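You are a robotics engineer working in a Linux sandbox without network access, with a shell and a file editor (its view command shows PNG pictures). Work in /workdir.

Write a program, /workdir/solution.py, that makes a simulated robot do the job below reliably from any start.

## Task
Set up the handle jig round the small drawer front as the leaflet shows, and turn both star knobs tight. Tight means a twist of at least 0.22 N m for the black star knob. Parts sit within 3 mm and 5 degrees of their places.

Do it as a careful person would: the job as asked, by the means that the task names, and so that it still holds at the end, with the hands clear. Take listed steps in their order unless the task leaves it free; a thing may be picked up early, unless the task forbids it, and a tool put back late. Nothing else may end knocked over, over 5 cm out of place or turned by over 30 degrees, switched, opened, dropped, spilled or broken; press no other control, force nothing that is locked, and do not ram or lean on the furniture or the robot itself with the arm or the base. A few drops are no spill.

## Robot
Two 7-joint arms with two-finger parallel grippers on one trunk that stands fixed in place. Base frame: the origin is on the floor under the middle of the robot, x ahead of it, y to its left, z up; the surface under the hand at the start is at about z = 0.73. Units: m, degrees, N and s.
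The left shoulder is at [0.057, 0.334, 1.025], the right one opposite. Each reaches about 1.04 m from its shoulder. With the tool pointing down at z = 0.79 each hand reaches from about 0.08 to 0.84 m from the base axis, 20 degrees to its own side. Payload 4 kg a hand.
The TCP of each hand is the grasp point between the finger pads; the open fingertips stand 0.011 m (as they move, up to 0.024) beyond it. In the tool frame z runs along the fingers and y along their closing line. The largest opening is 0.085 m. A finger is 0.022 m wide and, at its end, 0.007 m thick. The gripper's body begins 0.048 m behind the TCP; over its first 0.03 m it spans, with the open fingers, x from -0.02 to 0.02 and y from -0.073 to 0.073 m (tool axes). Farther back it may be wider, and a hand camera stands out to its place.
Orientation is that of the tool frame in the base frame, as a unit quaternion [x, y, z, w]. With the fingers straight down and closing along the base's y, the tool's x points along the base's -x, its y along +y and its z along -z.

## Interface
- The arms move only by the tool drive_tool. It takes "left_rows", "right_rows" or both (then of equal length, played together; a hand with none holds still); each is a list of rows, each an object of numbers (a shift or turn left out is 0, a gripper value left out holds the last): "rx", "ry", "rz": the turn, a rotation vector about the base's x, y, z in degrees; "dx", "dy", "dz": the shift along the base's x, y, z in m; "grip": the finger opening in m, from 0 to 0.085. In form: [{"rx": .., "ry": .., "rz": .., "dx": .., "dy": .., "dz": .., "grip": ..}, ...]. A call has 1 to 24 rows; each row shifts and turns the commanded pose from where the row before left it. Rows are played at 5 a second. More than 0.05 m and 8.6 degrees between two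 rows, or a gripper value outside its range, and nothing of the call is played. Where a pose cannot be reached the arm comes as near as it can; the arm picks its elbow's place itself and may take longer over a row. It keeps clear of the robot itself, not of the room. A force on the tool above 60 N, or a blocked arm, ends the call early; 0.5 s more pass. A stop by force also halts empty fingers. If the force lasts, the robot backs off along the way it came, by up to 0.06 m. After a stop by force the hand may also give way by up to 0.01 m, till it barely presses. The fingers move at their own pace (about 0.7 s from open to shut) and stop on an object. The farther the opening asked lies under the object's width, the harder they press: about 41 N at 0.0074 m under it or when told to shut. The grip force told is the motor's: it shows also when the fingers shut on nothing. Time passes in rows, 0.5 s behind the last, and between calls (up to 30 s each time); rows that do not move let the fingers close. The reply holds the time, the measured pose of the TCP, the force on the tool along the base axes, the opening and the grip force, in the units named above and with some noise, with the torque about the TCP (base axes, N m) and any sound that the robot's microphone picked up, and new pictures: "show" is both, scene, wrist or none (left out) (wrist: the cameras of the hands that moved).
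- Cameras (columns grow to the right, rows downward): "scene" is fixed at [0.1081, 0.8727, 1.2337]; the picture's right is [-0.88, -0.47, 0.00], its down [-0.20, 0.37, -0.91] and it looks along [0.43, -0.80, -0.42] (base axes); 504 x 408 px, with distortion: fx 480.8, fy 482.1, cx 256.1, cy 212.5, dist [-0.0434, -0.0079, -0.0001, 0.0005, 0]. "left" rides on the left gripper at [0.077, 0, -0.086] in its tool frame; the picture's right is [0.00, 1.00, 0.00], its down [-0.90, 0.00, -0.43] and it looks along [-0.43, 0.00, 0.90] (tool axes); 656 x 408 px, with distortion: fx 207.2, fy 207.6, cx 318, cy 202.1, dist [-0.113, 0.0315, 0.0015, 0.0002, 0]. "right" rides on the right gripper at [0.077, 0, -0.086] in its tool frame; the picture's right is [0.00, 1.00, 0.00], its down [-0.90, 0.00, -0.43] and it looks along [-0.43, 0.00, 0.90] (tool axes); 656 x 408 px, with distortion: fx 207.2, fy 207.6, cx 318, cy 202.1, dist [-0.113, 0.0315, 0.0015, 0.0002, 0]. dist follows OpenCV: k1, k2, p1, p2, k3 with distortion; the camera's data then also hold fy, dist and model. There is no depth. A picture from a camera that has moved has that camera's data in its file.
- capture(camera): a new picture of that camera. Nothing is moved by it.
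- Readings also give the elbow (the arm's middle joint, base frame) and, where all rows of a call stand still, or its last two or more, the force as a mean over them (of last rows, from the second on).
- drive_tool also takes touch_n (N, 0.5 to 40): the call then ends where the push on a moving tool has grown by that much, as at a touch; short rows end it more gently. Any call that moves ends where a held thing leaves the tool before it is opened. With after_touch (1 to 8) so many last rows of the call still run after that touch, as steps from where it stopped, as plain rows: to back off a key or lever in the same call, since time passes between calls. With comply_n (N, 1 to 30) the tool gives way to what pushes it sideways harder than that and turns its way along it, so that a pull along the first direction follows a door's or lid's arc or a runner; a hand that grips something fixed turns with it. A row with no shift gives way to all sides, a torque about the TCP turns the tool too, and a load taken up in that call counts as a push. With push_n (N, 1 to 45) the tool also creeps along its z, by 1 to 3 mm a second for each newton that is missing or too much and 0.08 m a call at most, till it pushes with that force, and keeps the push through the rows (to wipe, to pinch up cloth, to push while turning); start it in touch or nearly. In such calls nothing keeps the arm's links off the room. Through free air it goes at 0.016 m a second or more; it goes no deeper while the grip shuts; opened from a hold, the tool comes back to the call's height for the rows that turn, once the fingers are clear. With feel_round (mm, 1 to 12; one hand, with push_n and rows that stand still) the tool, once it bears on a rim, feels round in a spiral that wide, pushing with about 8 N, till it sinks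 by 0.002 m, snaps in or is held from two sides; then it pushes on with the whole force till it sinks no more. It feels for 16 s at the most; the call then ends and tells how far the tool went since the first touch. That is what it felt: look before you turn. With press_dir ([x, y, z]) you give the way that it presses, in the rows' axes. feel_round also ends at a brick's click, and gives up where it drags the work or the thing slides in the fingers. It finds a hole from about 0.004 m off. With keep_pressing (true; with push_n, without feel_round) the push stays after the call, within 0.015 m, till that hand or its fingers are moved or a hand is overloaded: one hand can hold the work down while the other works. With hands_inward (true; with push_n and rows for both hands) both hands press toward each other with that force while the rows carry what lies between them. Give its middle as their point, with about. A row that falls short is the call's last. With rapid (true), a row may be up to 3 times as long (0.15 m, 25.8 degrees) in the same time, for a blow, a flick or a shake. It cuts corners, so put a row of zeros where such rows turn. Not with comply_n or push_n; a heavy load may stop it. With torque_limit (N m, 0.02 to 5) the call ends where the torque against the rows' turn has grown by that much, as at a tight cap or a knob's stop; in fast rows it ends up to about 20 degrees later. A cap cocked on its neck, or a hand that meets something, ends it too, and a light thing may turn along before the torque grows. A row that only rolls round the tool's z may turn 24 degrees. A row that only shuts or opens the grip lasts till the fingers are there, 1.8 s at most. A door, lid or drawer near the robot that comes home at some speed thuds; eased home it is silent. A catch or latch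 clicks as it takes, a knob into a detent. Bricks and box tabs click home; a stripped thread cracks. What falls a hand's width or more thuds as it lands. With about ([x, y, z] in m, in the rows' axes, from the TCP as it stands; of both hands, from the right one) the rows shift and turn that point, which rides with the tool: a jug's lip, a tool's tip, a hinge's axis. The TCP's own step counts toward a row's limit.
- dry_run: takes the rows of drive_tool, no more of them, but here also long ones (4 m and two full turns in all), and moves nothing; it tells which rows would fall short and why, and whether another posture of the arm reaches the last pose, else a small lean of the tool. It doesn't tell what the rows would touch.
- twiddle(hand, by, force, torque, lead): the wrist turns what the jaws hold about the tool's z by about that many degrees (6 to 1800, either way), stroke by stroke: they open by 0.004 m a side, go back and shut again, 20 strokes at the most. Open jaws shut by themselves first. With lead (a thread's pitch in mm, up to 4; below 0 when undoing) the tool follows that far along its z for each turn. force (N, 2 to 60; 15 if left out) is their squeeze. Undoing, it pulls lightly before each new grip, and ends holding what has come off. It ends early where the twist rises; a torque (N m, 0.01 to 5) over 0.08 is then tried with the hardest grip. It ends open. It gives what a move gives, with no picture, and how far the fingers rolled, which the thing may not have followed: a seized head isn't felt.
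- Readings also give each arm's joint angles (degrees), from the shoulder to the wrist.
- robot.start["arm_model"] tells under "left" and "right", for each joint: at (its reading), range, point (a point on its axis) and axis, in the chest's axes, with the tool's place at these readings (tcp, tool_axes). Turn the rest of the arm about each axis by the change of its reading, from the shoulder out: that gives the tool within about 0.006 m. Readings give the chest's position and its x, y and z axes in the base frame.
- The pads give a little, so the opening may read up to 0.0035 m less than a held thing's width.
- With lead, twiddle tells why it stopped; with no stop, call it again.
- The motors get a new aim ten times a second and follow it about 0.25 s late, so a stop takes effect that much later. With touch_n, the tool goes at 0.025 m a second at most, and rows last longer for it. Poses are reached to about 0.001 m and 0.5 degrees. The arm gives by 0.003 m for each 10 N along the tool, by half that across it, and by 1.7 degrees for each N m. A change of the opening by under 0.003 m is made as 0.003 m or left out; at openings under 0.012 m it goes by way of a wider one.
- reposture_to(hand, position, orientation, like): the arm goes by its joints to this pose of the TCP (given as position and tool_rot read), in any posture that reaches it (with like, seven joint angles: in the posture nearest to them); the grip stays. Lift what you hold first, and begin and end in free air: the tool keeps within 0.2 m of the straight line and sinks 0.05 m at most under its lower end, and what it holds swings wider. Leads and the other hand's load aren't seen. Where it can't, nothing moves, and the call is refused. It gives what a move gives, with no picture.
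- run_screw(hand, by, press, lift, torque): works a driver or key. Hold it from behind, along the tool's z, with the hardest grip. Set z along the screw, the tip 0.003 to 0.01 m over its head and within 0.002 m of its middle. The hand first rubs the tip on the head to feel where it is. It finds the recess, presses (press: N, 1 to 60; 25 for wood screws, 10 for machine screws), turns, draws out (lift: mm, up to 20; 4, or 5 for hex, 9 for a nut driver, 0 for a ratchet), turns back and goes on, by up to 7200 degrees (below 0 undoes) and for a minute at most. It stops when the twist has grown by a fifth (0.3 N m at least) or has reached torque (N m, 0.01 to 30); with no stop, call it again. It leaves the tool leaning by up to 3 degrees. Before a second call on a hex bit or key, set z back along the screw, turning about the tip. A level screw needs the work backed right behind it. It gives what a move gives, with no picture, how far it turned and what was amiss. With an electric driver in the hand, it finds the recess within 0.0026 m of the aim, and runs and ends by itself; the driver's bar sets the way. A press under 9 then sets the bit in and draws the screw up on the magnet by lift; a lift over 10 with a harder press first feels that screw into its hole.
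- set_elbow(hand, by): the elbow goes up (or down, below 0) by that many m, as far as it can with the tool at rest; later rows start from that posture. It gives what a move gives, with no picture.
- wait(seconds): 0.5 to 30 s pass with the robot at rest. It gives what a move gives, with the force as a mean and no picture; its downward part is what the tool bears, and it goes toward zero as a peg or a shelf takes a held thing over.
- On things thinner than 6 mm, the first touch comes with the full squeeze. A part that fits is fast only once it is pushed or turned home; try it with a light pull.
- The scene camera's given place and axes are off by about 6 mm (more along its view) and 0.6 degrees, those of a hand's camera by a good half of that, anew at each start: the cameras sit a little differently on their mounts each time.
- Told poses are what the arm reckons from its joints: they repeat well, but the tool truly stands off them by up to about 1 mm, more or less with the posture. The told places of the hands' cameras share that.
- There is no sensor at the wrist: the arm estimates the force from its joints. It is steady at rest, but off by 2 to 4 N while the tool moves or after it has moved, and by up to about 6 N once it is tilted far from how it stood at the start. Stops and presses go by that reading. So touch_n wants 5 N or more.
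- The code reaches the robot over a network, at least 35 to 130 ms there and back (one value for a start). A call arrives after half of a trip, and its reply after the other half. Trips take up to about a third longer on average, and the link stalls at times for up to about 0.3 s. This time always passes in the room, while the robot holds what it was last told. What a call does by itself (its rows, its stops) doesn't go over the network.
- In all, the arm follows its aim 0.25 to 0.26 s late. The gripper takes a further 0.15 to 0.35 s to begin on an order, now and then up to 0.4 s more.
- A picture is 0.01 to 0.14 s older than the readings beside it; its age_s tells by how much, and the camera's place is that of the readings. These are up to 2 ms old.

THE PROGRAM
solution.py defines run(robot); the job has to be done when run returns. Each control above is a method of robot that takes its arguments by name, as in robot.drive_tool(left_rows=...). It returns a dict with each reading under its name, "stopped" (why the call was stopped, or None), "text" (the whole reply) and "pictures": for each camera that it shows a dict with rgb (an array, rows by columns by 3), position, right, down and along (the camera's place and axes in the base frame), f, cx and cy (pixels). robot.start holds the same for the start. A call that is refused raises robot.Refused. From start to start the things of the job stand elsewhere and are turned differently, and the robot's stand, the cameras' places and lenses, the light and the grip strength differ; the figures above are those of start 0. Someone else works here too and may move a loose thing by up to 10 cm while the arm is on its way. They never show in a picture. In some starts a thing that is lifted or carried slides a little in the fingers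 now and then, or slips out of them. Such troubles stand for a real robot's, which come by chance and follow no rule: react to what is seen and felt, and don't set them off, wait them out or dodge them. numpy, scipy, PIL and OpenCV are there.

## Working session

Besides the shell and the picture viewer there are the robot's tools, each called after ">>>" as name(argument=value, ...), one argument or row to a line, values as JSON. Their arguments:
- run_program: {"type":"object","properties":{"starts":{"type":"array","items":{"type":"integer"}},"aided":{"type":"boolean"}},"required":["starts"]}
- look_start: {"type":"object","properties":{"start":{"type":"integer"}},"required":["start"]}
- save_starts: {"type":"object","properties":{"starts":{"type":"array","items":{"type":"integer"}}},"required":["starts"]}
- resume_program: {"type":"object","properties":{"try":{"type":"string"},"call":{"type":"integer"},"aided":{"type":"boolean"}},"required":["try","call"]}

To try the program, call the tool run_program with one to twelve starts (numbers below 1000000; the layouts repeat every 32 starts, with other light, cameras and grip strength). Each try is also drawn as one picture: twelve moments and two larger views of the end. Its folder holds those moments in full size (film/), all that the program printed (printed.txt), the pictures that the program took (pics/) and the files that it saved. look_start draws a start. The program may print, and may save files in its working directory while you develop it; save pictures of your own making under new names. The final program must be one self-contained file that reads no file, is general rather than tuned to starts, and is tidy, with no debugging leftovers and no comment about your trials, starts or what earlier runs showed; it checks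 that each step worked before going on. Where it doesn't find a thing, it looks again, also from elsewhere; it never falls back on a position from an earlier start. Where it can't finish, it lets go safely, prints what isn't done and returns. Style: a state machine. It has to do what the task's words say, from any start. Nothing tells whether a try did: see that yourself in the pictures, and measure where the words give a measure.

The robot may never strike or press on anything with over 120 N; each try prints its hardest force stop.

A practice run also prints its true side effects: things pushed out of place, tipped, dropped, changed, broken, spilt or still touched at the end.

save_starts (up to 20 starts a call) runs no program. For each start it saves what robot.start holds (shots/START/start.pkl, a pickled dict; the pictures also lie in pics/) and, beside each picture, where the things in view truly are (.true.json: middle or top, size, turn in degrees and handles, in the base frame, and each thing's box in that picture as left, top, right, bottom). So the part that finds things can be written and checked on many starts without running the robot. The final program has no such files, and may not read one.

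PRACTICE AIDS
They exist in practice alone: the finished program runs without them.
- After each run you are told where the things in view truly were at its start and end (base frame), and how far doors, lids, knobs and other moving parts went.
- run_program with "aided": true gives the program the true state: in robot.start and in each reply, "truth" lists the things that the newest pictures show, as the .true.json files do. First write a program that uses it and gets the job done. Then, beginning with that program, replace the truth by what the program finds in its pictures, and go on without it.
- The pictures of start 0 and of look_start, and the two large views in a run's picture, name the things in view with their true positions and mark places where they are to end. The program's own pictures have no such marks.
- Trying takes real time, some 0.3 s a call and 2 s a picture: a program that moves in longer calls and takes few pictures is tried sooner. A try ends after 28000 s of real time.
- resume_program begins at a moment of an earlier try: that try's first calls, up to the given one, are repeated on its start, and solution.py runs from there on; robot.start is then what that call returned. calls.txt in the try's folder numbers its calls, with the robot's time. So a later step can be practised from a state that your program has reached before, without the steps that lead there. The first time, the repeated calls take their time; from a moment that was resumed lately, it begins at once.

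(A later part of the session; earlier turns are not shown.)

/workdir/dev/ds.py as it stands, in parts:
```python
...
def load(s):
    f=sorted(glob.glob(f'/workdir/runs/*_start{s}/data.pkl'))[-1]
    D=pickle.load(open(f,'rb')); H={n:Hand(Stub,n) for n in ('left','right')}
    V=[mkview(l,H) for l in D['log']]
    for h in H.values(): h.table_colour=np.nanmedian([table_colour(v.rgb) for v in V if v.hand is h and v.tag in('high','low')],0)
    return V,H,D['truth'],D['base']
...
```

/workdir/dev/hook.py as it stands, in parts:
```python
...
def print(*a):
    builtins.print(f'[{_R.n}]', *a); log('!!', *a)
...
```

>>> run_program(
  starts=[12,13,14,15,16,17,18,19,20,21,22,23],
  aided=true,
)

```text
start 12: the program ran to its end; ended at 2818 s after 1376 calls; force stops 0; side effects: none; picture: runs/055_start12/film.png
truly, at the start (base frame, m): brass dog middle [0.495, 0.328, 0.747], turned 54.0 degrees; brass dog middle [0.47, 0.039, 0.747], turned -84.0 degrees; brass dog middle [0.442, 0.195, 0.747], turned 80.0 degrees; brass dog middle [0.73, 0.334, 0.747], turned -13.0 degrees; silver drill bush middle [0.507, 0.107, 0.741], turned 79.0 degrees; silver drill bush middle [0.453, -0.037, 0.741], turned 24.0 degrees; black drill bush middle [0.697, 0.157, 0.741], turned -106.0 degrees; small drawer front middle [0.357, -0.191, 0.739], turned -52.0 degrees; dowelled fence middle [0.802, -0.385, 0.746], turned 84.0 degrees; red guide bar middle [0.725, -0.04, 0.746], turned -90.0 degrees; spacer block middle [0.483, -0.227, 0.739], turned 132.0 degrees; thick washer middle [0.735, 0.255, 0.766], turned -90.0 degrees; spacer block middle [0.645, -0.383, 0.739], turned 139.0 degrees; thick washer middle [0.735, 0.195, 0.766], turned -90.0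 degrees; black star knob middle [0.7, -0.276, 0.74], turned 68.0 degrees; black star knob middle [0.722, -0.353, 0.74], turned 115.0 degrees
truly, at the end (base frame, m): brass dog middle [0.629, -0.094, 0.753], turned -5.0 degrees; brass dog middle [0.628, 0.015, 0.753], turned 67.0 degrees; silver drill bush middle [0.59, 0.024, 0.785], turned 69.0 degrees; silver drill bush middle [0.59, -0.105, 0.785], turned 10.0 degrees; black drill bush middle [0.59, -0.041, 0.785], turned -124.0 degrees; small drawer front middle [0.59, -0.039, 0.763], turned 90.0 degrees; dowelled fence middle [0.551, -0.04, 0.756], turned 90.0 degrees; red guide bar middle [0.59, -0.04, 0.779], turned -90.0 degrees; spacer block middle [0.591, 0.086, 0.763], turned 90.0 degrees; spacer block middle [0.591, -0.164, 0.763], turned 90.0 degrees; thick washer middle [0.59, -0.164, 0.786], turned -78.0 degrees; black star knob middle [0.59, -0.165, 0.799], turned 81.0 degrees; black star knob middle [0.59, 0.085, 0.799], turned 145.0 degrees; brass knob middle [0.51, 0.385, 0.753], turned 90.0 degrees; dark drawer middle [0.53, 0.453, 0.774], turned -90.0 degrees; brass knob middle [0.56, 0.385, 0.753], turned 90.0 degrees
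[120] The brass dog was not held as it should be.
[285] The brass dog was not held as it should be.
[394] The fingers did not close on the brass dog.
[565] The drawer front was not held as it should be.
[701] The spacer block was not held as it should be.
[875] The silver bush was not held as it should be.
[1047] The washer was not held as it should be.
[1205] The star knob was not held as it should be.
[1376] The jig is set up and both knobs are tight.
1376 calls, 472 pics, 1667s

start 13: the program ran to its end; ended at 2075 s after 979 calls; force stops 0; side effects: none; picture: runs/055_start13/film.png
truly, at the start (base frame, m): brass dog middle [0.376, 0.327, 0.747], turned 87.0 degrees; brass dog middle [0.475, 0.252, 0.747], turned -131.0 degrees; brass dog middle [0.609, 0.393, 0.747], turned -139.0 degrees; brass dog middle [0.46, 0.005, 0.747], turned 146.0 degrees; silver drill bush middle [0.748, 0.447, 0.741], turned -76.0 degrees; silver drill bush middle [0.556, 0.444, 0.741], turned 155.0 degrees; black drill bush middle [0.463, 0.146, 0.741], turned 112.0 degrees; small drawer front middle [0.424, -0.215, 0.739], turned 158.0 degrees; dowelled fence middle [0.603, -0.21, 0.749], turned -90.0 degrees; red guide bar middle [0.725, 0.06, 0.746], turned -90.0 degrees; spacer block middle [0.448, 0.089, 0.739], turned -165.0 degrees; thick washer middle [0.735, 0.355, 0.766], turned -90.0 degrees; spacer block middle [0.66, -0.168, 0.739], turned 163.0 degrees; thick washer middle [0.735, 0.295, 0.766], turned -90.0 degrees; black star knob middle [0.724, -0.176, 0.74], turned 85.0 degrees; black star knob middle [0.786, -0.229, 0.74], turned 122.0 degrees
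truly, at the end (base frame, m): brass dog middle [0.633, 0.123, 0.763], turned 109.0 degrees; brass dog middle [0.629, 0.005, 0.753], turned 152.0 degrees; silver drill bush middle [0.591, 0.123, 0.785], turned -96.0 degrees; silver drill bush middle [0.591, -0.004, 0.785], turned 119.0 degrees; black drill bush middle [0.591, 0.059, 0.785], turned 122.0 degrees; small drawer front middle [0.589, 0.06, 0.763], turned 90.0 degrees; dowelled fence middle [0.551, 0.061, 0.756], turned 90.0 degrees; red guide bar middle [0.591, 0.059, 0.779], turned -90.0 degrees; spacer block middle [0.591, 0.184, 0.763], turned -89.0 degrees; spacer block middle [0.59, -0.065, 0.763], turned 90.0 degrees; black star knob middle [0.59, 0.185, 0.799], turned 144.0 degrees; brass knob middle [0.51, 0.485, 0.753], turned 90.0 degrees; dark drawer middle [0.53, 0.553, 0.774], turned -90.0 degrees; brass knob middle [0.56, 0.485, 0.753], turned 90.0 degrees; brass knob middle [0.61, 0.485, 0.753], turned 90.0 degrees; pale drawer middle [0.62, 0.553, 0.774], turned -90.0 degrees
[151] The brass dog was not held as it should be.
[286] The fence was not held as it should be.
[455] The spacer block was not held as it should be.
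[625] The black bush was not held as it should be.
[738] The silver bush was not held as it should be.
[979] The jig is set up and both knobs are tight.
979 calls, 333 pics, 1556s

start 14: the program ran to its end; ended at 2995 s after 1418 calls; force stops 0; side effects: none; picture: runs/055_start14/film.png
truly, at the start (base frame, m): brass dog middle [0.609, 0.419, 0.747], turned -48.0 degrees; brass dog middle [0.745, 0.418, 0.747], turned 174.0 degrees; brass dog middle [0.386, 0.278, 0.747], turned -100.0 degrees; brass dog middle [0.415, 0.194, 0.747], turned -65.0 degrees; silver drill bush middle [0.542, 0.054, 0.741], turned 104.0 degrees; silver drill bush middle [0.847, 0.403, 0.741], turned -139.0 degrees; black drill bush middle [0.515, 0.432, 0.741], turned 102.0 degrees; small drawer front middle [0.584, -0.203, 0.739], turned -89.0 degrees; dowelled fence middle [0.76, -0.34, 0.746], turned 150.0 degrees; red guide bar middle [0.771, 0.084, 0.746], turned 84.0 degrees; spacer block middle [0.482, -0.162, 0.739], turned 21.0 degrees; thick washer middle [0.785, 0.355, 0.766], turned -90.0 degrees; spacer block middle [0.404, -0.149, 0.739], turned 142.0 degrees; thick washer middle [0.785, 0.295, 0.766], turned -90.0 degrees; black star knob middle [0.8, -0.176, 0.74], turned 97.0 degrees; black star knob middle [0.727, -0.217, 0.74], turned 114.0 degrees
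truly, at the end (base frame, m): brass dog middle [0.679, 0.115, 0.753], turned -177.0 degrees; brass dog middle [0.679, 0.005, 0.753], turned -122.0 degrees; silver drill bush middle [0.641, -0.005, 0.785], turned 91.0 degrees; silver drill bush middle [0.641, 0.123, 0.785], turned -169.0 degrees; black drill bush middle [0.641, 0.059, 0.785], turned -86.0 degrees; small drawer front middle [0.64, 0.06, 0.763], turned -90.0 degrees; dowelled fence middle [0.601, 0.06, 0.756], turned -90.0 degrees; red guide bar middle [0.641, 0.059, 0.779], turned 90.0 degrees; spacer block middle [0.641, 0.185, 0.763], turned 179.0 degrees; thick washer middle [0.641, -0.065, 0.786], turned -119.0 degrees; black star knob middle [0.64, 0.185, 0.799], turned 152.0 degrees; black star knob middle [0.64, -0.065, 0.799], turned 84.0 degrees; brass knob middle [0.56, 0.485, 0.753], turned 90.0 degrees; dark drawer middle [0.58, 0.553, 0.774], turned -90.0 degrees; brass knob middle [0.61, 0.485, 0.753], turned 90.0 degrees; brass knob middle [0.66, 0.485, 0.753], turned 90.0 degrees
[114] The brass dog was not held as it should be.
[250] Things round the brass dog are not where they were.
[432] The drawer front was not held as it should be.
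[567] The spacer block was not held as it should be.
[721] The guide bar was not held as it should be.
[825] The guide bar could not be taken as it lay.
[973] The black bush was not held as it should be.
[1105] The silver bush was not held as it should be.
[1257] The silver bush has been moved to where there is more room.
[1418] The jig is set up and both knobs are tight.
1418 calls, 474 pics, 2157s

start 15: the program ran to its end; ended at 2124 s after 998 calls; force stops 0; side effects: none; picture: runs/055_start15/film.png
truly, at the start (base frame, m): brass dog middle [0.481, 0.112, 0.747], turned 48.0 degrees; brass dog middle [0.45, -0.043, 0.747], turned 2.0 degrees; brass dog middle [0.464, 0.276, 0.747], turned -16.0 degrees; brass dog middle [0.633, 0.313, 0.747], turned 92.0 degrees; silver drill bush middle [0.505, 0.013, 0.741], turned 69.0 degrees; silver drill bush middle [0.458, 0.233, 0.741], turned 146.0 degrees; black drill bush middle [0.8, 0.228, 0.741], turned -5.0 degrees; small drawer front middle [0.437, -0.316, 0.739], turned 30.0 degrees; dowelled fence middle [0.603, -0.31, 0.749], turned -90.0 degrees; red guide bar middle [0.725, -0.04, 0.746], turned -90.0 degrees; spacer block middle [0.443, -0.168, 0.739], turned 93.0 degrees; thick washer middle [0.735, 0.255, 0.766], turned -90.0 degrees; spacer block middle [0.719, -0.287, 0.739], turned -155.0 degrees; thick washer middle [0.735, 0.195, 0.766], turned -90.0 degrees; black star knob middle [0.707, -0.222, 0.74], turned 91.0 degrees; black star knob middle [0.707, -0.361, 0.74], turned 90.0 degrees
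truly, at the end (base frame, m): brass dog middle [0.629, 0.014, 0.753], turned 33.0 degrees; brass dog middle [0.629, -0.095, 0.753], turned -19.0 degrees; silver drill bush middle [0.59, 0.024, 0.785], turned 79.0 degrees; silver drill bush middle [0.591, -0.104, 0.785], turned -172.0 degrees; black drill bush middle [0.591, -0.04, 0.785], turned -30.0 degrees; small drawer front middle [0.589, -0.04, 0.763], turned 90.0 degrees; dowelled fence middle [0.551, -0.04, 0.756], turned -90.0 degrees; red guide bar middle [0.591, -0.04, 0.779], turned 90.0 degrees; spacer block middle [0.59, 0.086, 0.763], turned 90.0 degrees; thick washer middle [0.59, -0.165, 0.786], turned -177.0 degrees; spacer block middle [0.591, -0.165, 0.763], turned 180.0 degrees; black star knob middle [0.59, -0.165, 0.799], turned 84.0 degrees; black star knob middle [0.59, 0.085, 0.799], turned -60.0 degrees; brass knob middle [0.51, 0.385, 0.753], turned 90.0 degrees; dark drawer middle [0.53, 0.453, 0.774], turned -90.0 degrees; brass knob middle [0.56, 0.385, 0.753], turned 90.0 degrees
[226] The spacer block was not held as it should be.
[380] The guide bar was not held as it should be.
[563] The silver bush was not held as it should be.
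[811] The star knob was not held as it should be.
[937] The star knob did not go in.
[949] The star knob did not go in.
[998] The jig is set up and both knobs are tight.
998 calls, 308 pics, 1468s

start 16: the program ran to its end; ended at 3474 s after 1744 calls; force stops 0; side effects: none; picture: runs/055_start16/film.png
truly, at the start (base frame, m): brass dog middle [0.898, 0.333, 0.747], turned 174.0 degrees; brass dog middle [0.487, 0.291, 0.747], turned -67.0 degrees; brass dog middle [0.587, 0.423, 0.747], turned -122.0 degrees; brass dog middle [0.812, 0.407, 0.747], turned -82.0 degrees; silver drill bush middle [0.494, 0.246, 0.741], turned -112.0 degrees; silver drill bush middle [0.455, 0.208, 0.741], turned -17.0 degrees; black drill bush middle [0.76, 0.413, 0.741], turned 43.0 degrees; small drawer front middle [0.524, -0.193, 0.739], turned -91.0 degrees; dowelled fence middle [0.41, -0.083, 0.746], turned -119.0 degrees; red guide bar middle [0.712, 0.093, 0.746], turned 95.0 degrees; spacer block middle [0.497, 0.015, 0.739], turned -87.0 degrees; thick washer middle [0.735, 0.355, 0.766], turned -90.0 degrees; spacer block middle [0.71, -0.323, 0.739], turned 34.0 degrees; thick washer middle [0.735, 0.295, 0.766], turned -90.0 degrees; black star knob middle [0.669, -0.135, 0.74], turned 56.0 degrees; black star knob middle [0.761, -0.244, 0.74], turned 109.0 degrees
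truly, at the end (base frame, m): brass dog middle [0.629, 0.005, 0.753], turned 129.0 degrees; brass dog middle [0.629, 0.115, 0.753], turned -159.0 degrees; silver drill bush middle [0.59, -0.005, 0.785], turned -134.0 degrees; silver drill bush middle [0.589, 0.123, 0.785], turned -23.0 degrees; black drill bush middle [0.59, 0.059, 0.785], turned -51.0 degrees; small drawer front middle [0.59, 0.059, 0.763], turned -90.0 degrees; dowelled fence middle [0.551, 0.06, 0.756], turned -90.0 degrees; red guide bar middle [0.59, 0.059, 0.779], turned 90.0 degrees; spacer block middle [0.589, 0.184, 0.763], turned 0.0 degrees; thick washer middle [0.589, -0.066, 0.786], turned -114.0 degrees; spacer block middle [0.591, -0.064, 0.763], turned 90.0 degrees; black star knob middle [0.59, -0.065, 0.799], turned 7.0 degrees; black star knob middle [0.59, 0.185, 0.799], turned 84.0 degrees; brass knob middle [0.51, 0.485, 0.753], turned 90.0 degrees; dark drawer middle [0.53, 0.553, 0.774], turned -90.0 degrees; brass knob middle [0.56, 0.485, 0.753], turned 90.0 degrees
[133] The brass dog was not held as it should be.
[248] The brass dog was not held as it should be.
[430] The brass dog was not held as it should be.
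[579] The fence was not held as it should be.
[800] The silver bush was not held as it should be.
[912] The silver bush was not held as it should be.
[1063] The black bush was not held as it should be.
[1175] The black bush was not held as it should be.
[1308] The washer was not held as it should be.
[1478] The star knob was not held as it should be.
[1592] The star knob was not held as it should be.
[1744] The jig is set up and both knobs are tight.
1744 calls, 597 pics, 2119s

start 17: the program ran to its end; ended at 2506 s after 1194 calls; force stops 0; side effects: none; picture: runs/055_start17/film.png
truly, at the start (base frame, m): brass dog middle [0.344, 0.079, 0.747], turned 97.0 degrees; brass dog middle [0.393, 0.102, 0.747], turned 134.0 degrees; brass dog middle [0.464, 0.415, 0.747], turned -58.0 degrees; brass dog middle [0.414, 0.408, 0.747], turned 16.0 degrees; silver drill bush middle [0.487, 0.348, 0.741], turned -126.0 degrees; silver drill bush middle [0.525, 0.257, 0.741], turned 29.0 degrees; black drill bush middle [0.738, 0.421, 0.741], turned 170.0 degrees; small drawer front middle [0.532, -0.212, 0.739], turned -88.0 degrees; dowelled fence middle [0.749, -0.344, 0.746], turned -41.0 degrees; red guide bar middle [0.725, 0.06, 0.746], turned -90.0 degrees; spacer block middle [0.442, -0.009, 0.739], turned -142.0 degrees; thick washer middle [0.735, 0.355, 0.766], turned -90.0 degrees; spacer block middle [0.691, -0.22, 0.739], turned 3.0 degrees; thick washer middle [0.735, 0.295, 0.766], turned -90.0 degrees; black star knob middle [0.707, -0.153, 0.74], turned 76.0 degrees; black star knob middle [0.786, -0.226, 0.74], turned 88.0 degrees
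truly, at the end (base frame, m): brass dog middle [0.629, 0.005, 0.753], turned 67.0 degrees; brass dog middle [0.629, 0.115, 0.753], turned 151.0 degrees; silver drill bush middle [0.59, 0.125, 0.785], turned -154.0 degrees; silver drill bush middle [0.59, -0.004, 0.785], turned -26.0 degrees; black drill bush middle [0.59, 0.061, 0.785], turned -120.0 degrees; small drawer front middle [0.59, 0.059, 0.763], turned -90.0 degrees; dowelled fence middle [0.551, 0.06, 0.756], turned -90.0 degrees; red guide bar middle [0.59, 0.061, 0.779], turned -90.0 degrees; spacer block middle [0.59, -0.066, 0.763], turned -90.0 degrees; thick washer middle [0.591, -0.065, 0.786], turned -82.0 degrees; spacer block middle [0.59, 0.185, 0.763], turned 0.0 degrees; black star knob middle [0.59, -0.065, 0.799], turned 82.0 degrees; black star knob middle [0.59, 0.185, 0.799], turned 77.0 degrees; brass knob middle [0.51, 0.485, 0.753], turned 90.0 degrees; dark drawer middle [0.53, 0.553, 0.774], turned -90.0 degrees; brass knob middle [0.56, 0.485, 0.753], turned 90.0 degrees
[134] The brass dog was not held as it should be.
[323] The drawer front was not held as it should be.
[514] The black bush was not held as it should be.
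[642] The black bush was not held as it should be.
[858] The washer was not held as it should be.
[1010] The star knob was not held as it should be.
[1194] The jig is set up and both knobs are tight.
1194 calls, 384 pics, 1566s

start 18: the program ran to its end; ended at 2299 s after 1059 calls; force stops 0; side effects: none; picture: runs/055_start18/film.png
truly, at the start (base frame, m): brass dog middle [0.485, 0.108, 0.747], turned 69.0 degrees; brass dog middle [0.507, 0.017, 0.747], turned 106.0 degrees; brass dog middle [0.681, 0.372, 0.747], turned 111.0 degrees; brass dog middle [0.728, 0.381, 0.747], turned 17.0 degrees; silver drill bush middle [0.702, 0.186, 0.741], turned -163.0 degrees; silver drill bush middle [0.537, 0.103, 0.741], turned -23.0 degrees; black drill bush middle [0.874, 0.277, 0.741], turned -143.0 degrees; small drawer front middle [0.484, -0.284, 0.739], turned -8.0 degrees; dowelled fence middle [0.563, -0.414, 0.746], turned -38.0 degrees; red guide bar middle [0.775, 0.01, 0.746], turned -90.0 degrees; spacer block middle [0.713, -0.219, 0.739], turned -56.0 degrees; thick washer middle [0.785, 0.305, 0.766], turned -90.0 degrees; spacer block middle [0.503, -0.173, 0.739], turned 81.0 degrees; thick washer middle [0.785, 0.245, 0.766], turned -90.0 degrees; black star knob middle [0.776, -0.172, 0.74], turned -178.0 degrees; black star knob middle [0.77, -0.355, 0.74], turned 114.0 degrees
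truly, at the end (base frame, m): brass dog middle [0.679, 0.065, 0.753], turned 75.0 degrees; brass dog middle [0.679, -0.045, 0.753], turned 88.0 degrees; silver drill bush middle [0.639, 0.074, 0.785], turned 138.0 degrees; silver drill bush middle [0.64, -0.054, 0.785], turned -32.0 degrees; black drill bush middle [0.64, 0.01, 0.785], turned -166.0 degrees; small drawer front middle [0.64, 0.01, 0.763], turned 90.0 degrees; dowelled fence middle [0.601, 0.01, 0.756], turned -90.0 degrees; red guide bar middle [0.64, 0.01, 0.779], turned -90.0 degrees; spacer block middle [0.64, 0.135, 0.763], turned 0.0 degrees; spacer block middle [0.641, -0.114, 0.763], turned 90.0 degrees; thick washer middle [0.64, -0.115, 0.786], turned -133.0 degrees; black star knob middle [0.64, 0.135, 0.799], turned 155.0 degrees; black star knob middle [0.64, -0.115, 0.799], turned 82.0 degrees; brass knob middle [0.56, 0.435, 0.753], turned 90.0 degrees; dark drawer middle [0.58, 0.503, 0.774], turned -90.0 degrees; brass knob middle [0.61, 0.435, 0.753], turned 90.0 degrees
[155] The brass dog was not held as it should be.
[271] The brass dog has been moved to where there is more room.
[326] Things round the fence are not where they were.
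[444] The fence was not held as it should be.
[651] The silver bush was not held as it should be.
[879] The star knob was not held as it should be.
[1059] The jig is set up and both knobs are tight.
1059 calls, 352 pics, 1767s

start 19: the program ran to its end; ended at 4024 s after 2147 calls; force stops 0; side effects: none; picture: runs/055_start19/film.png
truly, at the start (base frame, m): brass dog middle [0.408, 0.201, 0.747], turned -97.0 degrees; brass dog middle [0.465, 0.029, 0.747], turned 169.0 degrees; brass dog middle [0.808, 0.293, 0.747], turned -42.0 degrees; brass dog middle [0.445, -0.045, 0.747], turned 169.0 degrees; silver drill bush middle [0.504, 0.22, 0.741], turned 1.0 degrees; silver drill bush middle [0.501, 0.186, 0.741], turned 162.0 degrees; black drill bush middle [0.817, 0.35, 0.741], turned 151.0 degrees; small drawer front middle [0.462, -0.223, 0.739], turned 48.0 degrees; dowelled fence middle [0.603, -0.21, 0.749], turned -90.0 degrees; red guide bar middle [0.731, 0.093, 0.746], turned -89.0 degrees; spacer block middle [0.869, -0.281, 0.739], turned -106.0 degrees; thick washer middle [0.735, 0.355, 0.766], turned -90.0 degrees; spacer block middle [0.651, -0.147, 0.739], turned 90.0 degrees; thick washer middle [0.735, 0.295, 0.766], turned -90.0 degrees; black star knob middle [0.75, -0.172, 0.74], turned -38.0 degrees; black star knob middle [0.759, -0.288, 0.74], turned 114.0 degrees
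truly, at the end (base frame, m): brass dog middle [0.628, 0.116, 0.753], turned -101.0 degrees; brass dog middle [0.629, 0.005, 0.753], turned 167.0 degrees; brass dog middle [0.59, 0.155, 0.753], turned -43.0 degrees; brass dog middle [0.59, -0.036, 0.753], turned 130.0 degrees; silver drill bush middle [0.504, 0.22, 0.741], turned 1.0 degrees; silver drill bush middle [0.501, 0.186, 0.741], turned 162.0 degrees; black drill bush middle [0.817, 0.35, 0.741], turned 151.0 degrees; small drawer front middle [0.589, 0.06, 0.763], turned 90.0 degrees; dowelled fence middle [0.551, 0.06, 0.756], turned -90.0 degrees; red guide bar middle [0.674, 0.065, 0.749], turned -90.0 degrees; spacer block middle [0.589, 0.184, 0.763], turned 1.0 degrees; thick washer middle [0.735, 0.355, 0.766], turned -90.0 degrees; spacer block middle [0.589, -0.064, 0.763], turned -180.0 degrees; thick washer middle [0.735, 0.295, 0.766], turned -90.0 degrees; black star knob middle [0.75, -0.172, 0.74], turned -38.0 degrees; black star knob middle [0.759, -0.288, 0.74], turned 114.0 degrees
[171] The brass dog was not held as it should be.
[291] The brass dog has been moved to where there is more room.
[348] The fence was not held as it should be.
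[481] The drawer front was not held as it should be.
[595] The spacer block was not held as it should be.
[733] The spacer block has been moved to where there is more room.
[769] The guide bar was not held as it should be.
[872] The guide bar could not be taken as it lay.
[978] The guide bar could not be taken as it lay.
[1085] The guide bar could not be taken as it lay.
[1190] The guide bar could not be taken as it lay.
[1297] The guide bar could not be taken as it lay.
[1407] The guide bar could not be taken as it lay.
[1513] The guide bar could not be taken as it lay.
[1617] The guide bar could not be taken as it lay.
[1721] The guide bar could not be taken as it lay.
[1826] The guide bar could not be taken as it lay.
[1932] The guide bar could not be taken as it lay.
[2040] The guide bar could not be taken as it lay.
[2147] The guide bar could not be taken as it lay.
2147 calls, 793 pics, 2705s

start 20: the program ran to its end; ended at 1719 s after 755 calls; force stops 0; side effects: none; picture: runs/055_start20/film.png
truly, at the start (base frame, m): brass dog middle [0.906, 0.306, 0.747], turned 179.0 degrees; brass dog middle [0.397, 0.157, 0.747], turned 134.0 degrees; brass dog middle [0.639, 0.146, 0.74], turned 28.0 degrees; brass dog middle [0.482, 0.161, 0.747], turned 98.0 degrees; silver drill bush middle [0.679, 0.353, 0.74], turned -160.0 degrees; silver drill bush middle [0.571, 0.304, 0.741], turned -122.0 degrees; black drill bush middle [0.572, 0.146, 0.741], turned 60.0 degrees; small drawer front middle [0.454, -0.309, 0.739], turned 43.0 degrees; dowelled fence middle [0.665, -0.432, 0.746], turned 175.0 degrees; red guide bar middle [0.447, -0.066, 0.736], turned -96.0 degrees; spacer block middle [0.737, -0.182, 0.739], turned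 -64.0 degrees; thick washer middle [0.735, 0.255, 0.766], turned -90.0 degrees; spacer block middle [0.837, -0.325, 0.739], turned -26.0 degrees; thick washer middle [0.735, 0.195, 0.766], turned -90.0 degrees; black star knob middle [0.724, -0.27, 0.74], turned 67.0 degrees; black star knob middle [0.684, -0.34, 0.74], turned 78.0 degrees
truly, at the end (base frame, m): brass dog middle [0.629, -0.095, 0.753], turned 146.0 degrees; brass dog middle [0.629, 0.015, 0.753], turned 85.0 degrees; silver drill bush middle [0.59, -0.105, 0.785], turned -98.0 degrees; silver drill bush middle [0.589, 0.023, 0.785], turned -154.0 degrees; black drill bush middle [0.59, -0.04, 0.785], turned 41.0 degrees; small drawer front middle [0.59, -0.039, 0.763], turned 89.0 degrees; dowelled fence middle [0.551, -0.04, 0.756], turned -90.0 degrees; red guide bar middle [0.59, -0.04, 0.779], turned -90.0 degrees; spacer block middle [0.59, -0.164, 0.763], turned -91.0 degrees; black star knob middle [0.59, -0.165, 0.799], turned 83.0 degrees; black star knob middle [0.59, 0.085, 0.799], turned 7.0 degrees; brass knob middle [0.51, 0.385, 0.753], turned 90.0 degrees; dark drawer middle [0.53, 0.453, 0.774], turned -90.0 degrees; brass knob middle [0.56, 0.385, 0.753], turned 90.0 degrees; pale drawer middle [0.62, 0.453, 0.774], turned -90.0 degrees; brass knob middle [0.61, 0.385, 0.753], turned 90.0 degrees
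[222] The drawer front was not held as it should be.
[452] The silver bush has been moved to where there is more room.
[561] The star knob was not held as it should be.
[680] The star knob has been moved to where there is more room.
[755] The jig is set up and both knobs are tight.
755 calls, 224 pics, 1124s

start 21: the program ran to its end; ended at 2338 s after 1134 calls; force stops 0; side effects: none; picture: runs/055_start21/film.png
truly, at the start (base frame, m): brass dog middle [0.46, 0.276, 0.747], turned -4.0 degrees; brass dog middle [0.822, 0.202, 0.747], turned 20.0 degrees; brass dog middle [0.428, 0.017, 0.747], turned -44.0 degrees; brass dog middle [0.792, 0.276, 0.747], turned 70.0 degrees; silver drill bush middle [0.68, 0.128, 0.741], turned 90.0 degrees; silver drill bush middle [0.49, -0.031, 0.741], turned 63.0 degrees; black drill bush middle [0.469, 0.224, 0.741], turned -176.0 degrees; small drawer front middle [0.388, -0.332, 0.739], turned -175.0 degrees; dowelled fence middle [0.378, -0.097, 0.746], turned 51.0 degrees; red guide bar middle [0.725, -0.04, 0.746], turned -90.0 degrees; spacer block middle [0.841, -0.399, 0.739], turned -34.0 degrees; thick washer middle [0.735, 0.255, 0.766], turned -90.0 degrees; spacer block middle [0.485, -0.257, 0.739], turned -47.0 degrees; thick washer middle [0.735, 0.195, 0.766], turned -90.0 degrees; black star knob middle [0.681, -0.298, 0.74], turned 114.0 degrees; black star knob middle [0.672, -0.371, 0.74], turned 70.0 degrees
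truly, at the end (base frame, m): brass dog middle [0.629, 0.015, 0.753], turned -76.0 degrees; brass dog middle [0.628, -0.094, 0.753], turned 41.0 degrees; silver drill bush middle [0.591, 0.024, 0.785], turned 81.0 degrees; silver drill bush middle [0.591, -0.104, 0.785], turned 67.0 degrees; black drill bush middle [0.591, -0.04, 0.785], turned 162.0 degrees; small drawer front middle [0.59, -0.04, 0.763], turned -90.0 degrees; dowelled fence middle [0.551, -0.04, 0.756], turned 90.0 degrees; red guide bar middle [0.59, -0.04, 0.779], turned -90.0 degrees; spacer block middle [0.59, 0.086, 0.763], turned 90.0 degrees; spacer block middle [0.59, -0.164, 0.763], turned -90.0 degrees; thick washer middle [0.591, -0.164, 0.786], turned -83.0 degrees; black star knob middle [0.59, -0.165, 0.799], turned 81.0 degrees; black star knob middle [0.59, 0.085, 0.799], turned 155.0 degrees; brass knob middle [0.51, 0.385, 0.753], turned 90.0 degrees; dark drawer middle [0.53, 0.453, 0.774], turned -90.0 degrees; brass knob middle [0.56, 0.385, 0.753], turned 90.0 degrees
[120] The brass dog was not held as it should be.
[364] The spacer block was not held as it should be.
[533] The silver bush was not held as it should be.
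[681] The black bush was not held as it should be.
[812] The washer was not held as it should be.
[980] The star knob was not held as it should be.
[1134] The jig is set up and both knobs are tight.
1134 calls, 383 pics, 1494s

start 22: the program ran to its end; ended at 2924 s after 1446 calls; force stops 0; side effects: none; picture: runs/055_start22/film.png
truly, at the start (base frame, m): brass dog middle [0.515, 0.363, 0.747], turned -66.0 degrees; brass dog middle [0.697, 0.379, 0.747], turned -28.0 degrees; brass dog middle [0.895, 0.337, 0.747], turned 145.0 degrees; brass dog middle [0.443, 0.355, 0.747], turned 46.0 degrees; silver drill bush middle [0.794, 0.257, 0.741], turned 38.0 degrees; silver drill bush middle [0.452, 0.041, 0.741], turned 9.0 degrees; black drill bush middle [0.439, 0.228, 0.741], turned -101.0 degrees; small drawer front middle [0.521, -0.284, 0.739], turned -89.0 degrees; dowelled fence middle [0.603, -0.26, 0.749], turned -90.0 degrees; red guide bar middle [0.725, 0.01, 0.746], turned -90.0 degrees; spacer block middle [0.461, -0.022, 0.739], turned -154.0 degrees; thick washer middle [0.735, 0.305, 0.766], turned -90.0 degrees; spacer block middle [0.345, -0.247, 0.739], turned -52.0 degrees; thick washer middle [0.735, 0.245, 0.766], turned -90.0 degrees; black star knob middle [0.665, -0.273, 0.74], turned 60.0 degrees; black star knob middle [0.826, -0.283, 0.74], turned 66.0 degrees
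truly, at the end (base frame, m): brass dog middle [0.629, 0.065, 0.753], turned -97.0 degrees; brass dog middle [0.629, -0.045, 0.753], turned 13.0 degrees; silver drill bush middle [0.59, -0.054, 0.785], turned -2.0 degrees; silver drill bush middle [0.589, 0.074, 0.785], turned 22.0 degrees; black drill bush middle [0.59, 0.01, 0.785], turned -93.0 degrees; small drawer front middle [0.59, 0.01, 0.763], turned -90.0 degrees; dowelled fence middle [0.551, 0.01, 0.756], turned -90.0 degrees; red guide bar middle [0.59, 0.01, 0.779], turned -90.0 degrees; spacer block middle [0.59, -0.114, 0.763], turned -180.0 degrees; thick washer middle [0.591, -0.115, 0.786], turned -128.0 degrees; spacer block middle [0.59, 0.134, 0.763], turned -180.0 degrees; thick washer middle [0.591, 0.135, 0.786], turned -105.0 degrees; black star knob middle [0.59, 0.135, 0.799], turned -64.0 degrees; black star knob middle [0.59, -0.115, 0.799], turned 156.0 degrees; brass knob middle [0.51, 0.435, 0.753], turned 90.0 degrees; dark drawer middle [0.53, 0.503, 0.774], turned -90.0 degrees
[192] The fence was not held as it should be.
[360] The spacer block was not held as it should be.
[495] The guide bar was not held as it should be.
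[647] The black bush was not held as it should be.
[784] The silver bush was not held as it should be.
[954] The star knob was not held as it should be.
[1077] The star knob did not go in.
[1087] The star knob did not go in.
[1097] The star knob did not go in.
[1103] The star knob was not held as it should be.
[1272] The star knob did not go in.
[1280] The star knob did not go in.
[1288] The star knob did not go in.
[1293] The star knob was not held as it should be.
[1446] The jig is set up and both knobs are tight.
1446 calls, 488 pics, 1790s

start 23: the program ran to its end; ended at 1661 s after 716 calls; force stops 0; side effects: none; picture: runs/055_start23/film.png
truly, at the start (base frame, m): brass dog middle [0.478, 0.081, 0.747], turned 58.0 degrees; brass dog middle [0.66, 0.21, 0.747], turned 146.0 degrees; brass dog middle [0.709, 0.387, 0.747], turned 11.0 degrees; brass dog middle [0.607, 0.345, 0.747], turned -68.0 degrees; silver drill bush middle [0.597, 0.202, 0.741], turned -106.0 degrees; silver drill bush middle [0.492, 0.187, 0.741], turned -100.0 degrees; black drill bush middle [0.49, 0.373, 0.741], turned 50.0 degrees; small drawer front middle [0.43, -0.281, 0.739], turned 30.0 degrees; dowelled fence middle [0.603, -0.26, 0.749], turned -90.0 degrees; red guide bar middle [0.725, 0.01, 0.746], turned -90.0 degrees; spacer block middle [0.795, -0.262, 0.739], turned 127.0 degrees; thick washer middle [0.735, 0.305, 0.766], turned -90.0 degrees; spacer block middle [0.644, -0.401, 0.739], turned -172.0 degrees; thick washer middle [0.735, 0.245, 0.766], turned -90.0 degrees; black star knob middle [0.688, -0.217, 0.74], turned 101.0 degrees; black star knob middle [0.782, -0.191, 0.74], turned 115.0 degrees
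truly, at the end (base frame, m): brass dog middle [0.629, -0.045, 0.753], turned 131.0 degrees; brass dog middle [0.629, 0.065, 0.753], turned -21.0 degrees; silver drill bush middle [0.59, -0.055, 0.785], turned -122.0 degrees; silver drill bush middle [0.59, 0.073, 0.785], turned -101.0 degrees; black drill bush middle [0.591, 0.009, 0.785], turned 16.0 degrees; small drawer front middle [0.59, 0.009, 0.763], turned 90.0 degrees; dowelled fence middle [0.551, 0.01, 0.756], turned -90.0 degrees; red guide bar middle [0.591, 0.009, 0.779], turned -90.0 degrees; spacer block middle [0.591, 0.134, 0.763], turned -180.0 degrees; spacer block middle [0.59, -0.115, 0.763], turned -90.0 degrees; thick washer middle [0.59, -0.115, 0.786], turned -125.0 degrees; black star knob middle [0.59, -0.115, 0.799], turned 86.0 degrees; black star knob middle [0.59, 0.135, 0.799], turned -138.0 degrees; brass knob middle [0.51, 0.435, 0.753], turned 90.0 degrees; dark drawer middle [0.53, 0.503, 0.774], turned -90.0 degrees; brass knob middle [0.56, 0.435, 0.753], turned 90.0 degrees
[121] The brass dog was not held as it should be.
[240] The brass dog has been moved to where there is more room.
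[492] The washer was not held as it should be.
[689] A knob did not come down tight.
[716] The jig is set up and both knobs are tight.
716 calls, 226 pics, 1141s
```

```bash
cd /workdir; cat > dev/t37.py <<'E'
exec(open('/workdir/dev/rr.py').read())
D=pickle.load(open(f'/workdir/runs/{sys.argv[1]}/dev.pkl','rb')); P=np.array(eval(sys.argv[3])); last=None
for p in D['pics']:
    for t in p['truth'] or []:
        if sys.argv[2] in t['name'] and np.linalg.norm(np.array(t['centre'])[:2]-P)<0.03:
            s=(t['centre'],t['tilt'])
            if s!=last: print(p['n'],s); last=s
E
python dev/t37.py 055_start13 dog "[.63,.118]"; grep -n -E "INJECT|measure|^!!" runs/055_start13/log.txt | cut -c1-150 | head -40
```

```text
156 ([0.633, 0.123, 0.763], 66)
104:   > measure brass dog 0.10 off [ 1.4 -0.4 -0.3] [0.1 0.1 0.4]
105:   > measure brass dog 0.10 off [ 1.1 -0.3  0.1] [ 0.4  0.2 -0.1]
106:   > measure brass dog 0.11 off [ 1.5 -1.2 -0.6] [ 0.2  0.4 -0. ]
107:   > measure brass dog 0.11 off [ 1.1  1.3 -0.6] [-0.2  0.2  0.2]
161:   > measure brass dog 0.70 off [ 0.5 -0.5 -0.7] [-0.4 -0.5  1. ]
196:   > measure brass dog 0.72 off [ 0.1  0.6 -1.2] [-0.8 -0.2  0.1]
220:!! INJECTED late brass dog [627.2 110.5 814. ]
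227:!! The brass dog was not held as it should be.
331:   > measure brass dog 0.40 off [0.3 1.1 0.2] [-2.1 -0.2 -0. ]
332:   > measure brass dog 0.11 off [ 1.6 -1.  -0.5] [ 0.1  0.3 -0.4]
383:   > measure brass dog 0.70 off [-0.2  0.2 -0.3] [-0.5 -0.1 -0.3]
408:!! INJECTED fence [ 583.2 -101.3  849.9]
415:!! The fence was not held as it should be.
516:   > measure fence 0.13 off [-1.6  0.5 -0.9] [-0.2 -0.6 -1.9]
591:   > measure fence 0.68 off [-0.8  0.1 -1. ] [ 0.3  0.4 -0.1]
630:   > measure drawer front 0.49 off [-0.4  0.1 -0.3] [-0.1  0.5  0.5]
654:!! INJECTED late spacer block [594.1 -65.3 841.6]
661:!! The spacer block was not held as it should be.
763:   > measure spacer block 0.10 off [0.8 2.4 0.3] [ 0.4  0.  -1.8]
764:   > measure spacer block 0.11 off [-0.1 -0.4 -0.6] [-0.5 -0.1 -0.8]
805:  567 t1025 r 2 {'push_n': 12, 'feel_round': 5, 'press_dir': [0, 0, -1]} [589.7 -65.9 781.8] [ -0.1  -0.2 -90. ] F[0.5 2.2 1.8] g32.0 E[ 360 -177 
813:   > measure spacer block 0.59 off [-0.1 -0.9 -0.9] [-1.  -0.7  0.1]
852:   > measure spacer block 0.64 off [ 0.6 -0.1 -0.9] [0.7 0.4 0.5]
887:   > measure guide bar 0.76 off [ 0.5 -0.2 -0.2] [-0.1  0.1  0. ]
911:!! INJECTED late black bush [588.6  62.  839.3]
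918:!! The black bush was not held as it should be.
1019:   > measure black bush 0.67 off [ 1.5 -0.4 -0.7] [-0.4 -0.4 -1.1]
1020:   > measure silver bush 0.07 off [-0.3  0.6  1.4] [-0. -0. -0.]
1021:   > measure silver bush 0.09 off [1.8 0.9 0.5] [-0.   0.1  0. ]
1052:!! INJECTED silver bush [573.5 268.4 849.9]
1059:!! The silver bush was not held as it should be.
1158:   > measure silver bush 0.07 off [0.6 0.6 1. ] [-0.   0.1  0. ]
1159:   > measure silver bush 0.09 off [1.8 0.6 0.5] [0.  0.1 0. ]
1203:   > measure silver bush 0.81 off [-0.  -0.3  0.3] [ 0.3 -0.9 -0. ]
1238:   > measure silver bush 0.80 off [ 0.4 -1.4  0. ] [ 0.6 -0.5  0. ]
1273:   > measure washer 0.82 off [ 0.2 -0.8  0.4] [ 1.  -0.4  0. ]
1308:   > measure washer 0.74 off [-0.  -0.   0.2] [-0.1 -1.6 -0.1]
1409:   > measure star knob 0.76 off [-0.1  0.2 -4.8] [-1.1 -0.3 42.7]
1430:   > measure star knob 0.78 off [ 0.3  0.2 -4.8] [-1.  -0.7 36.6]
1438:!! The jig is set up and both knobs are tight.
```

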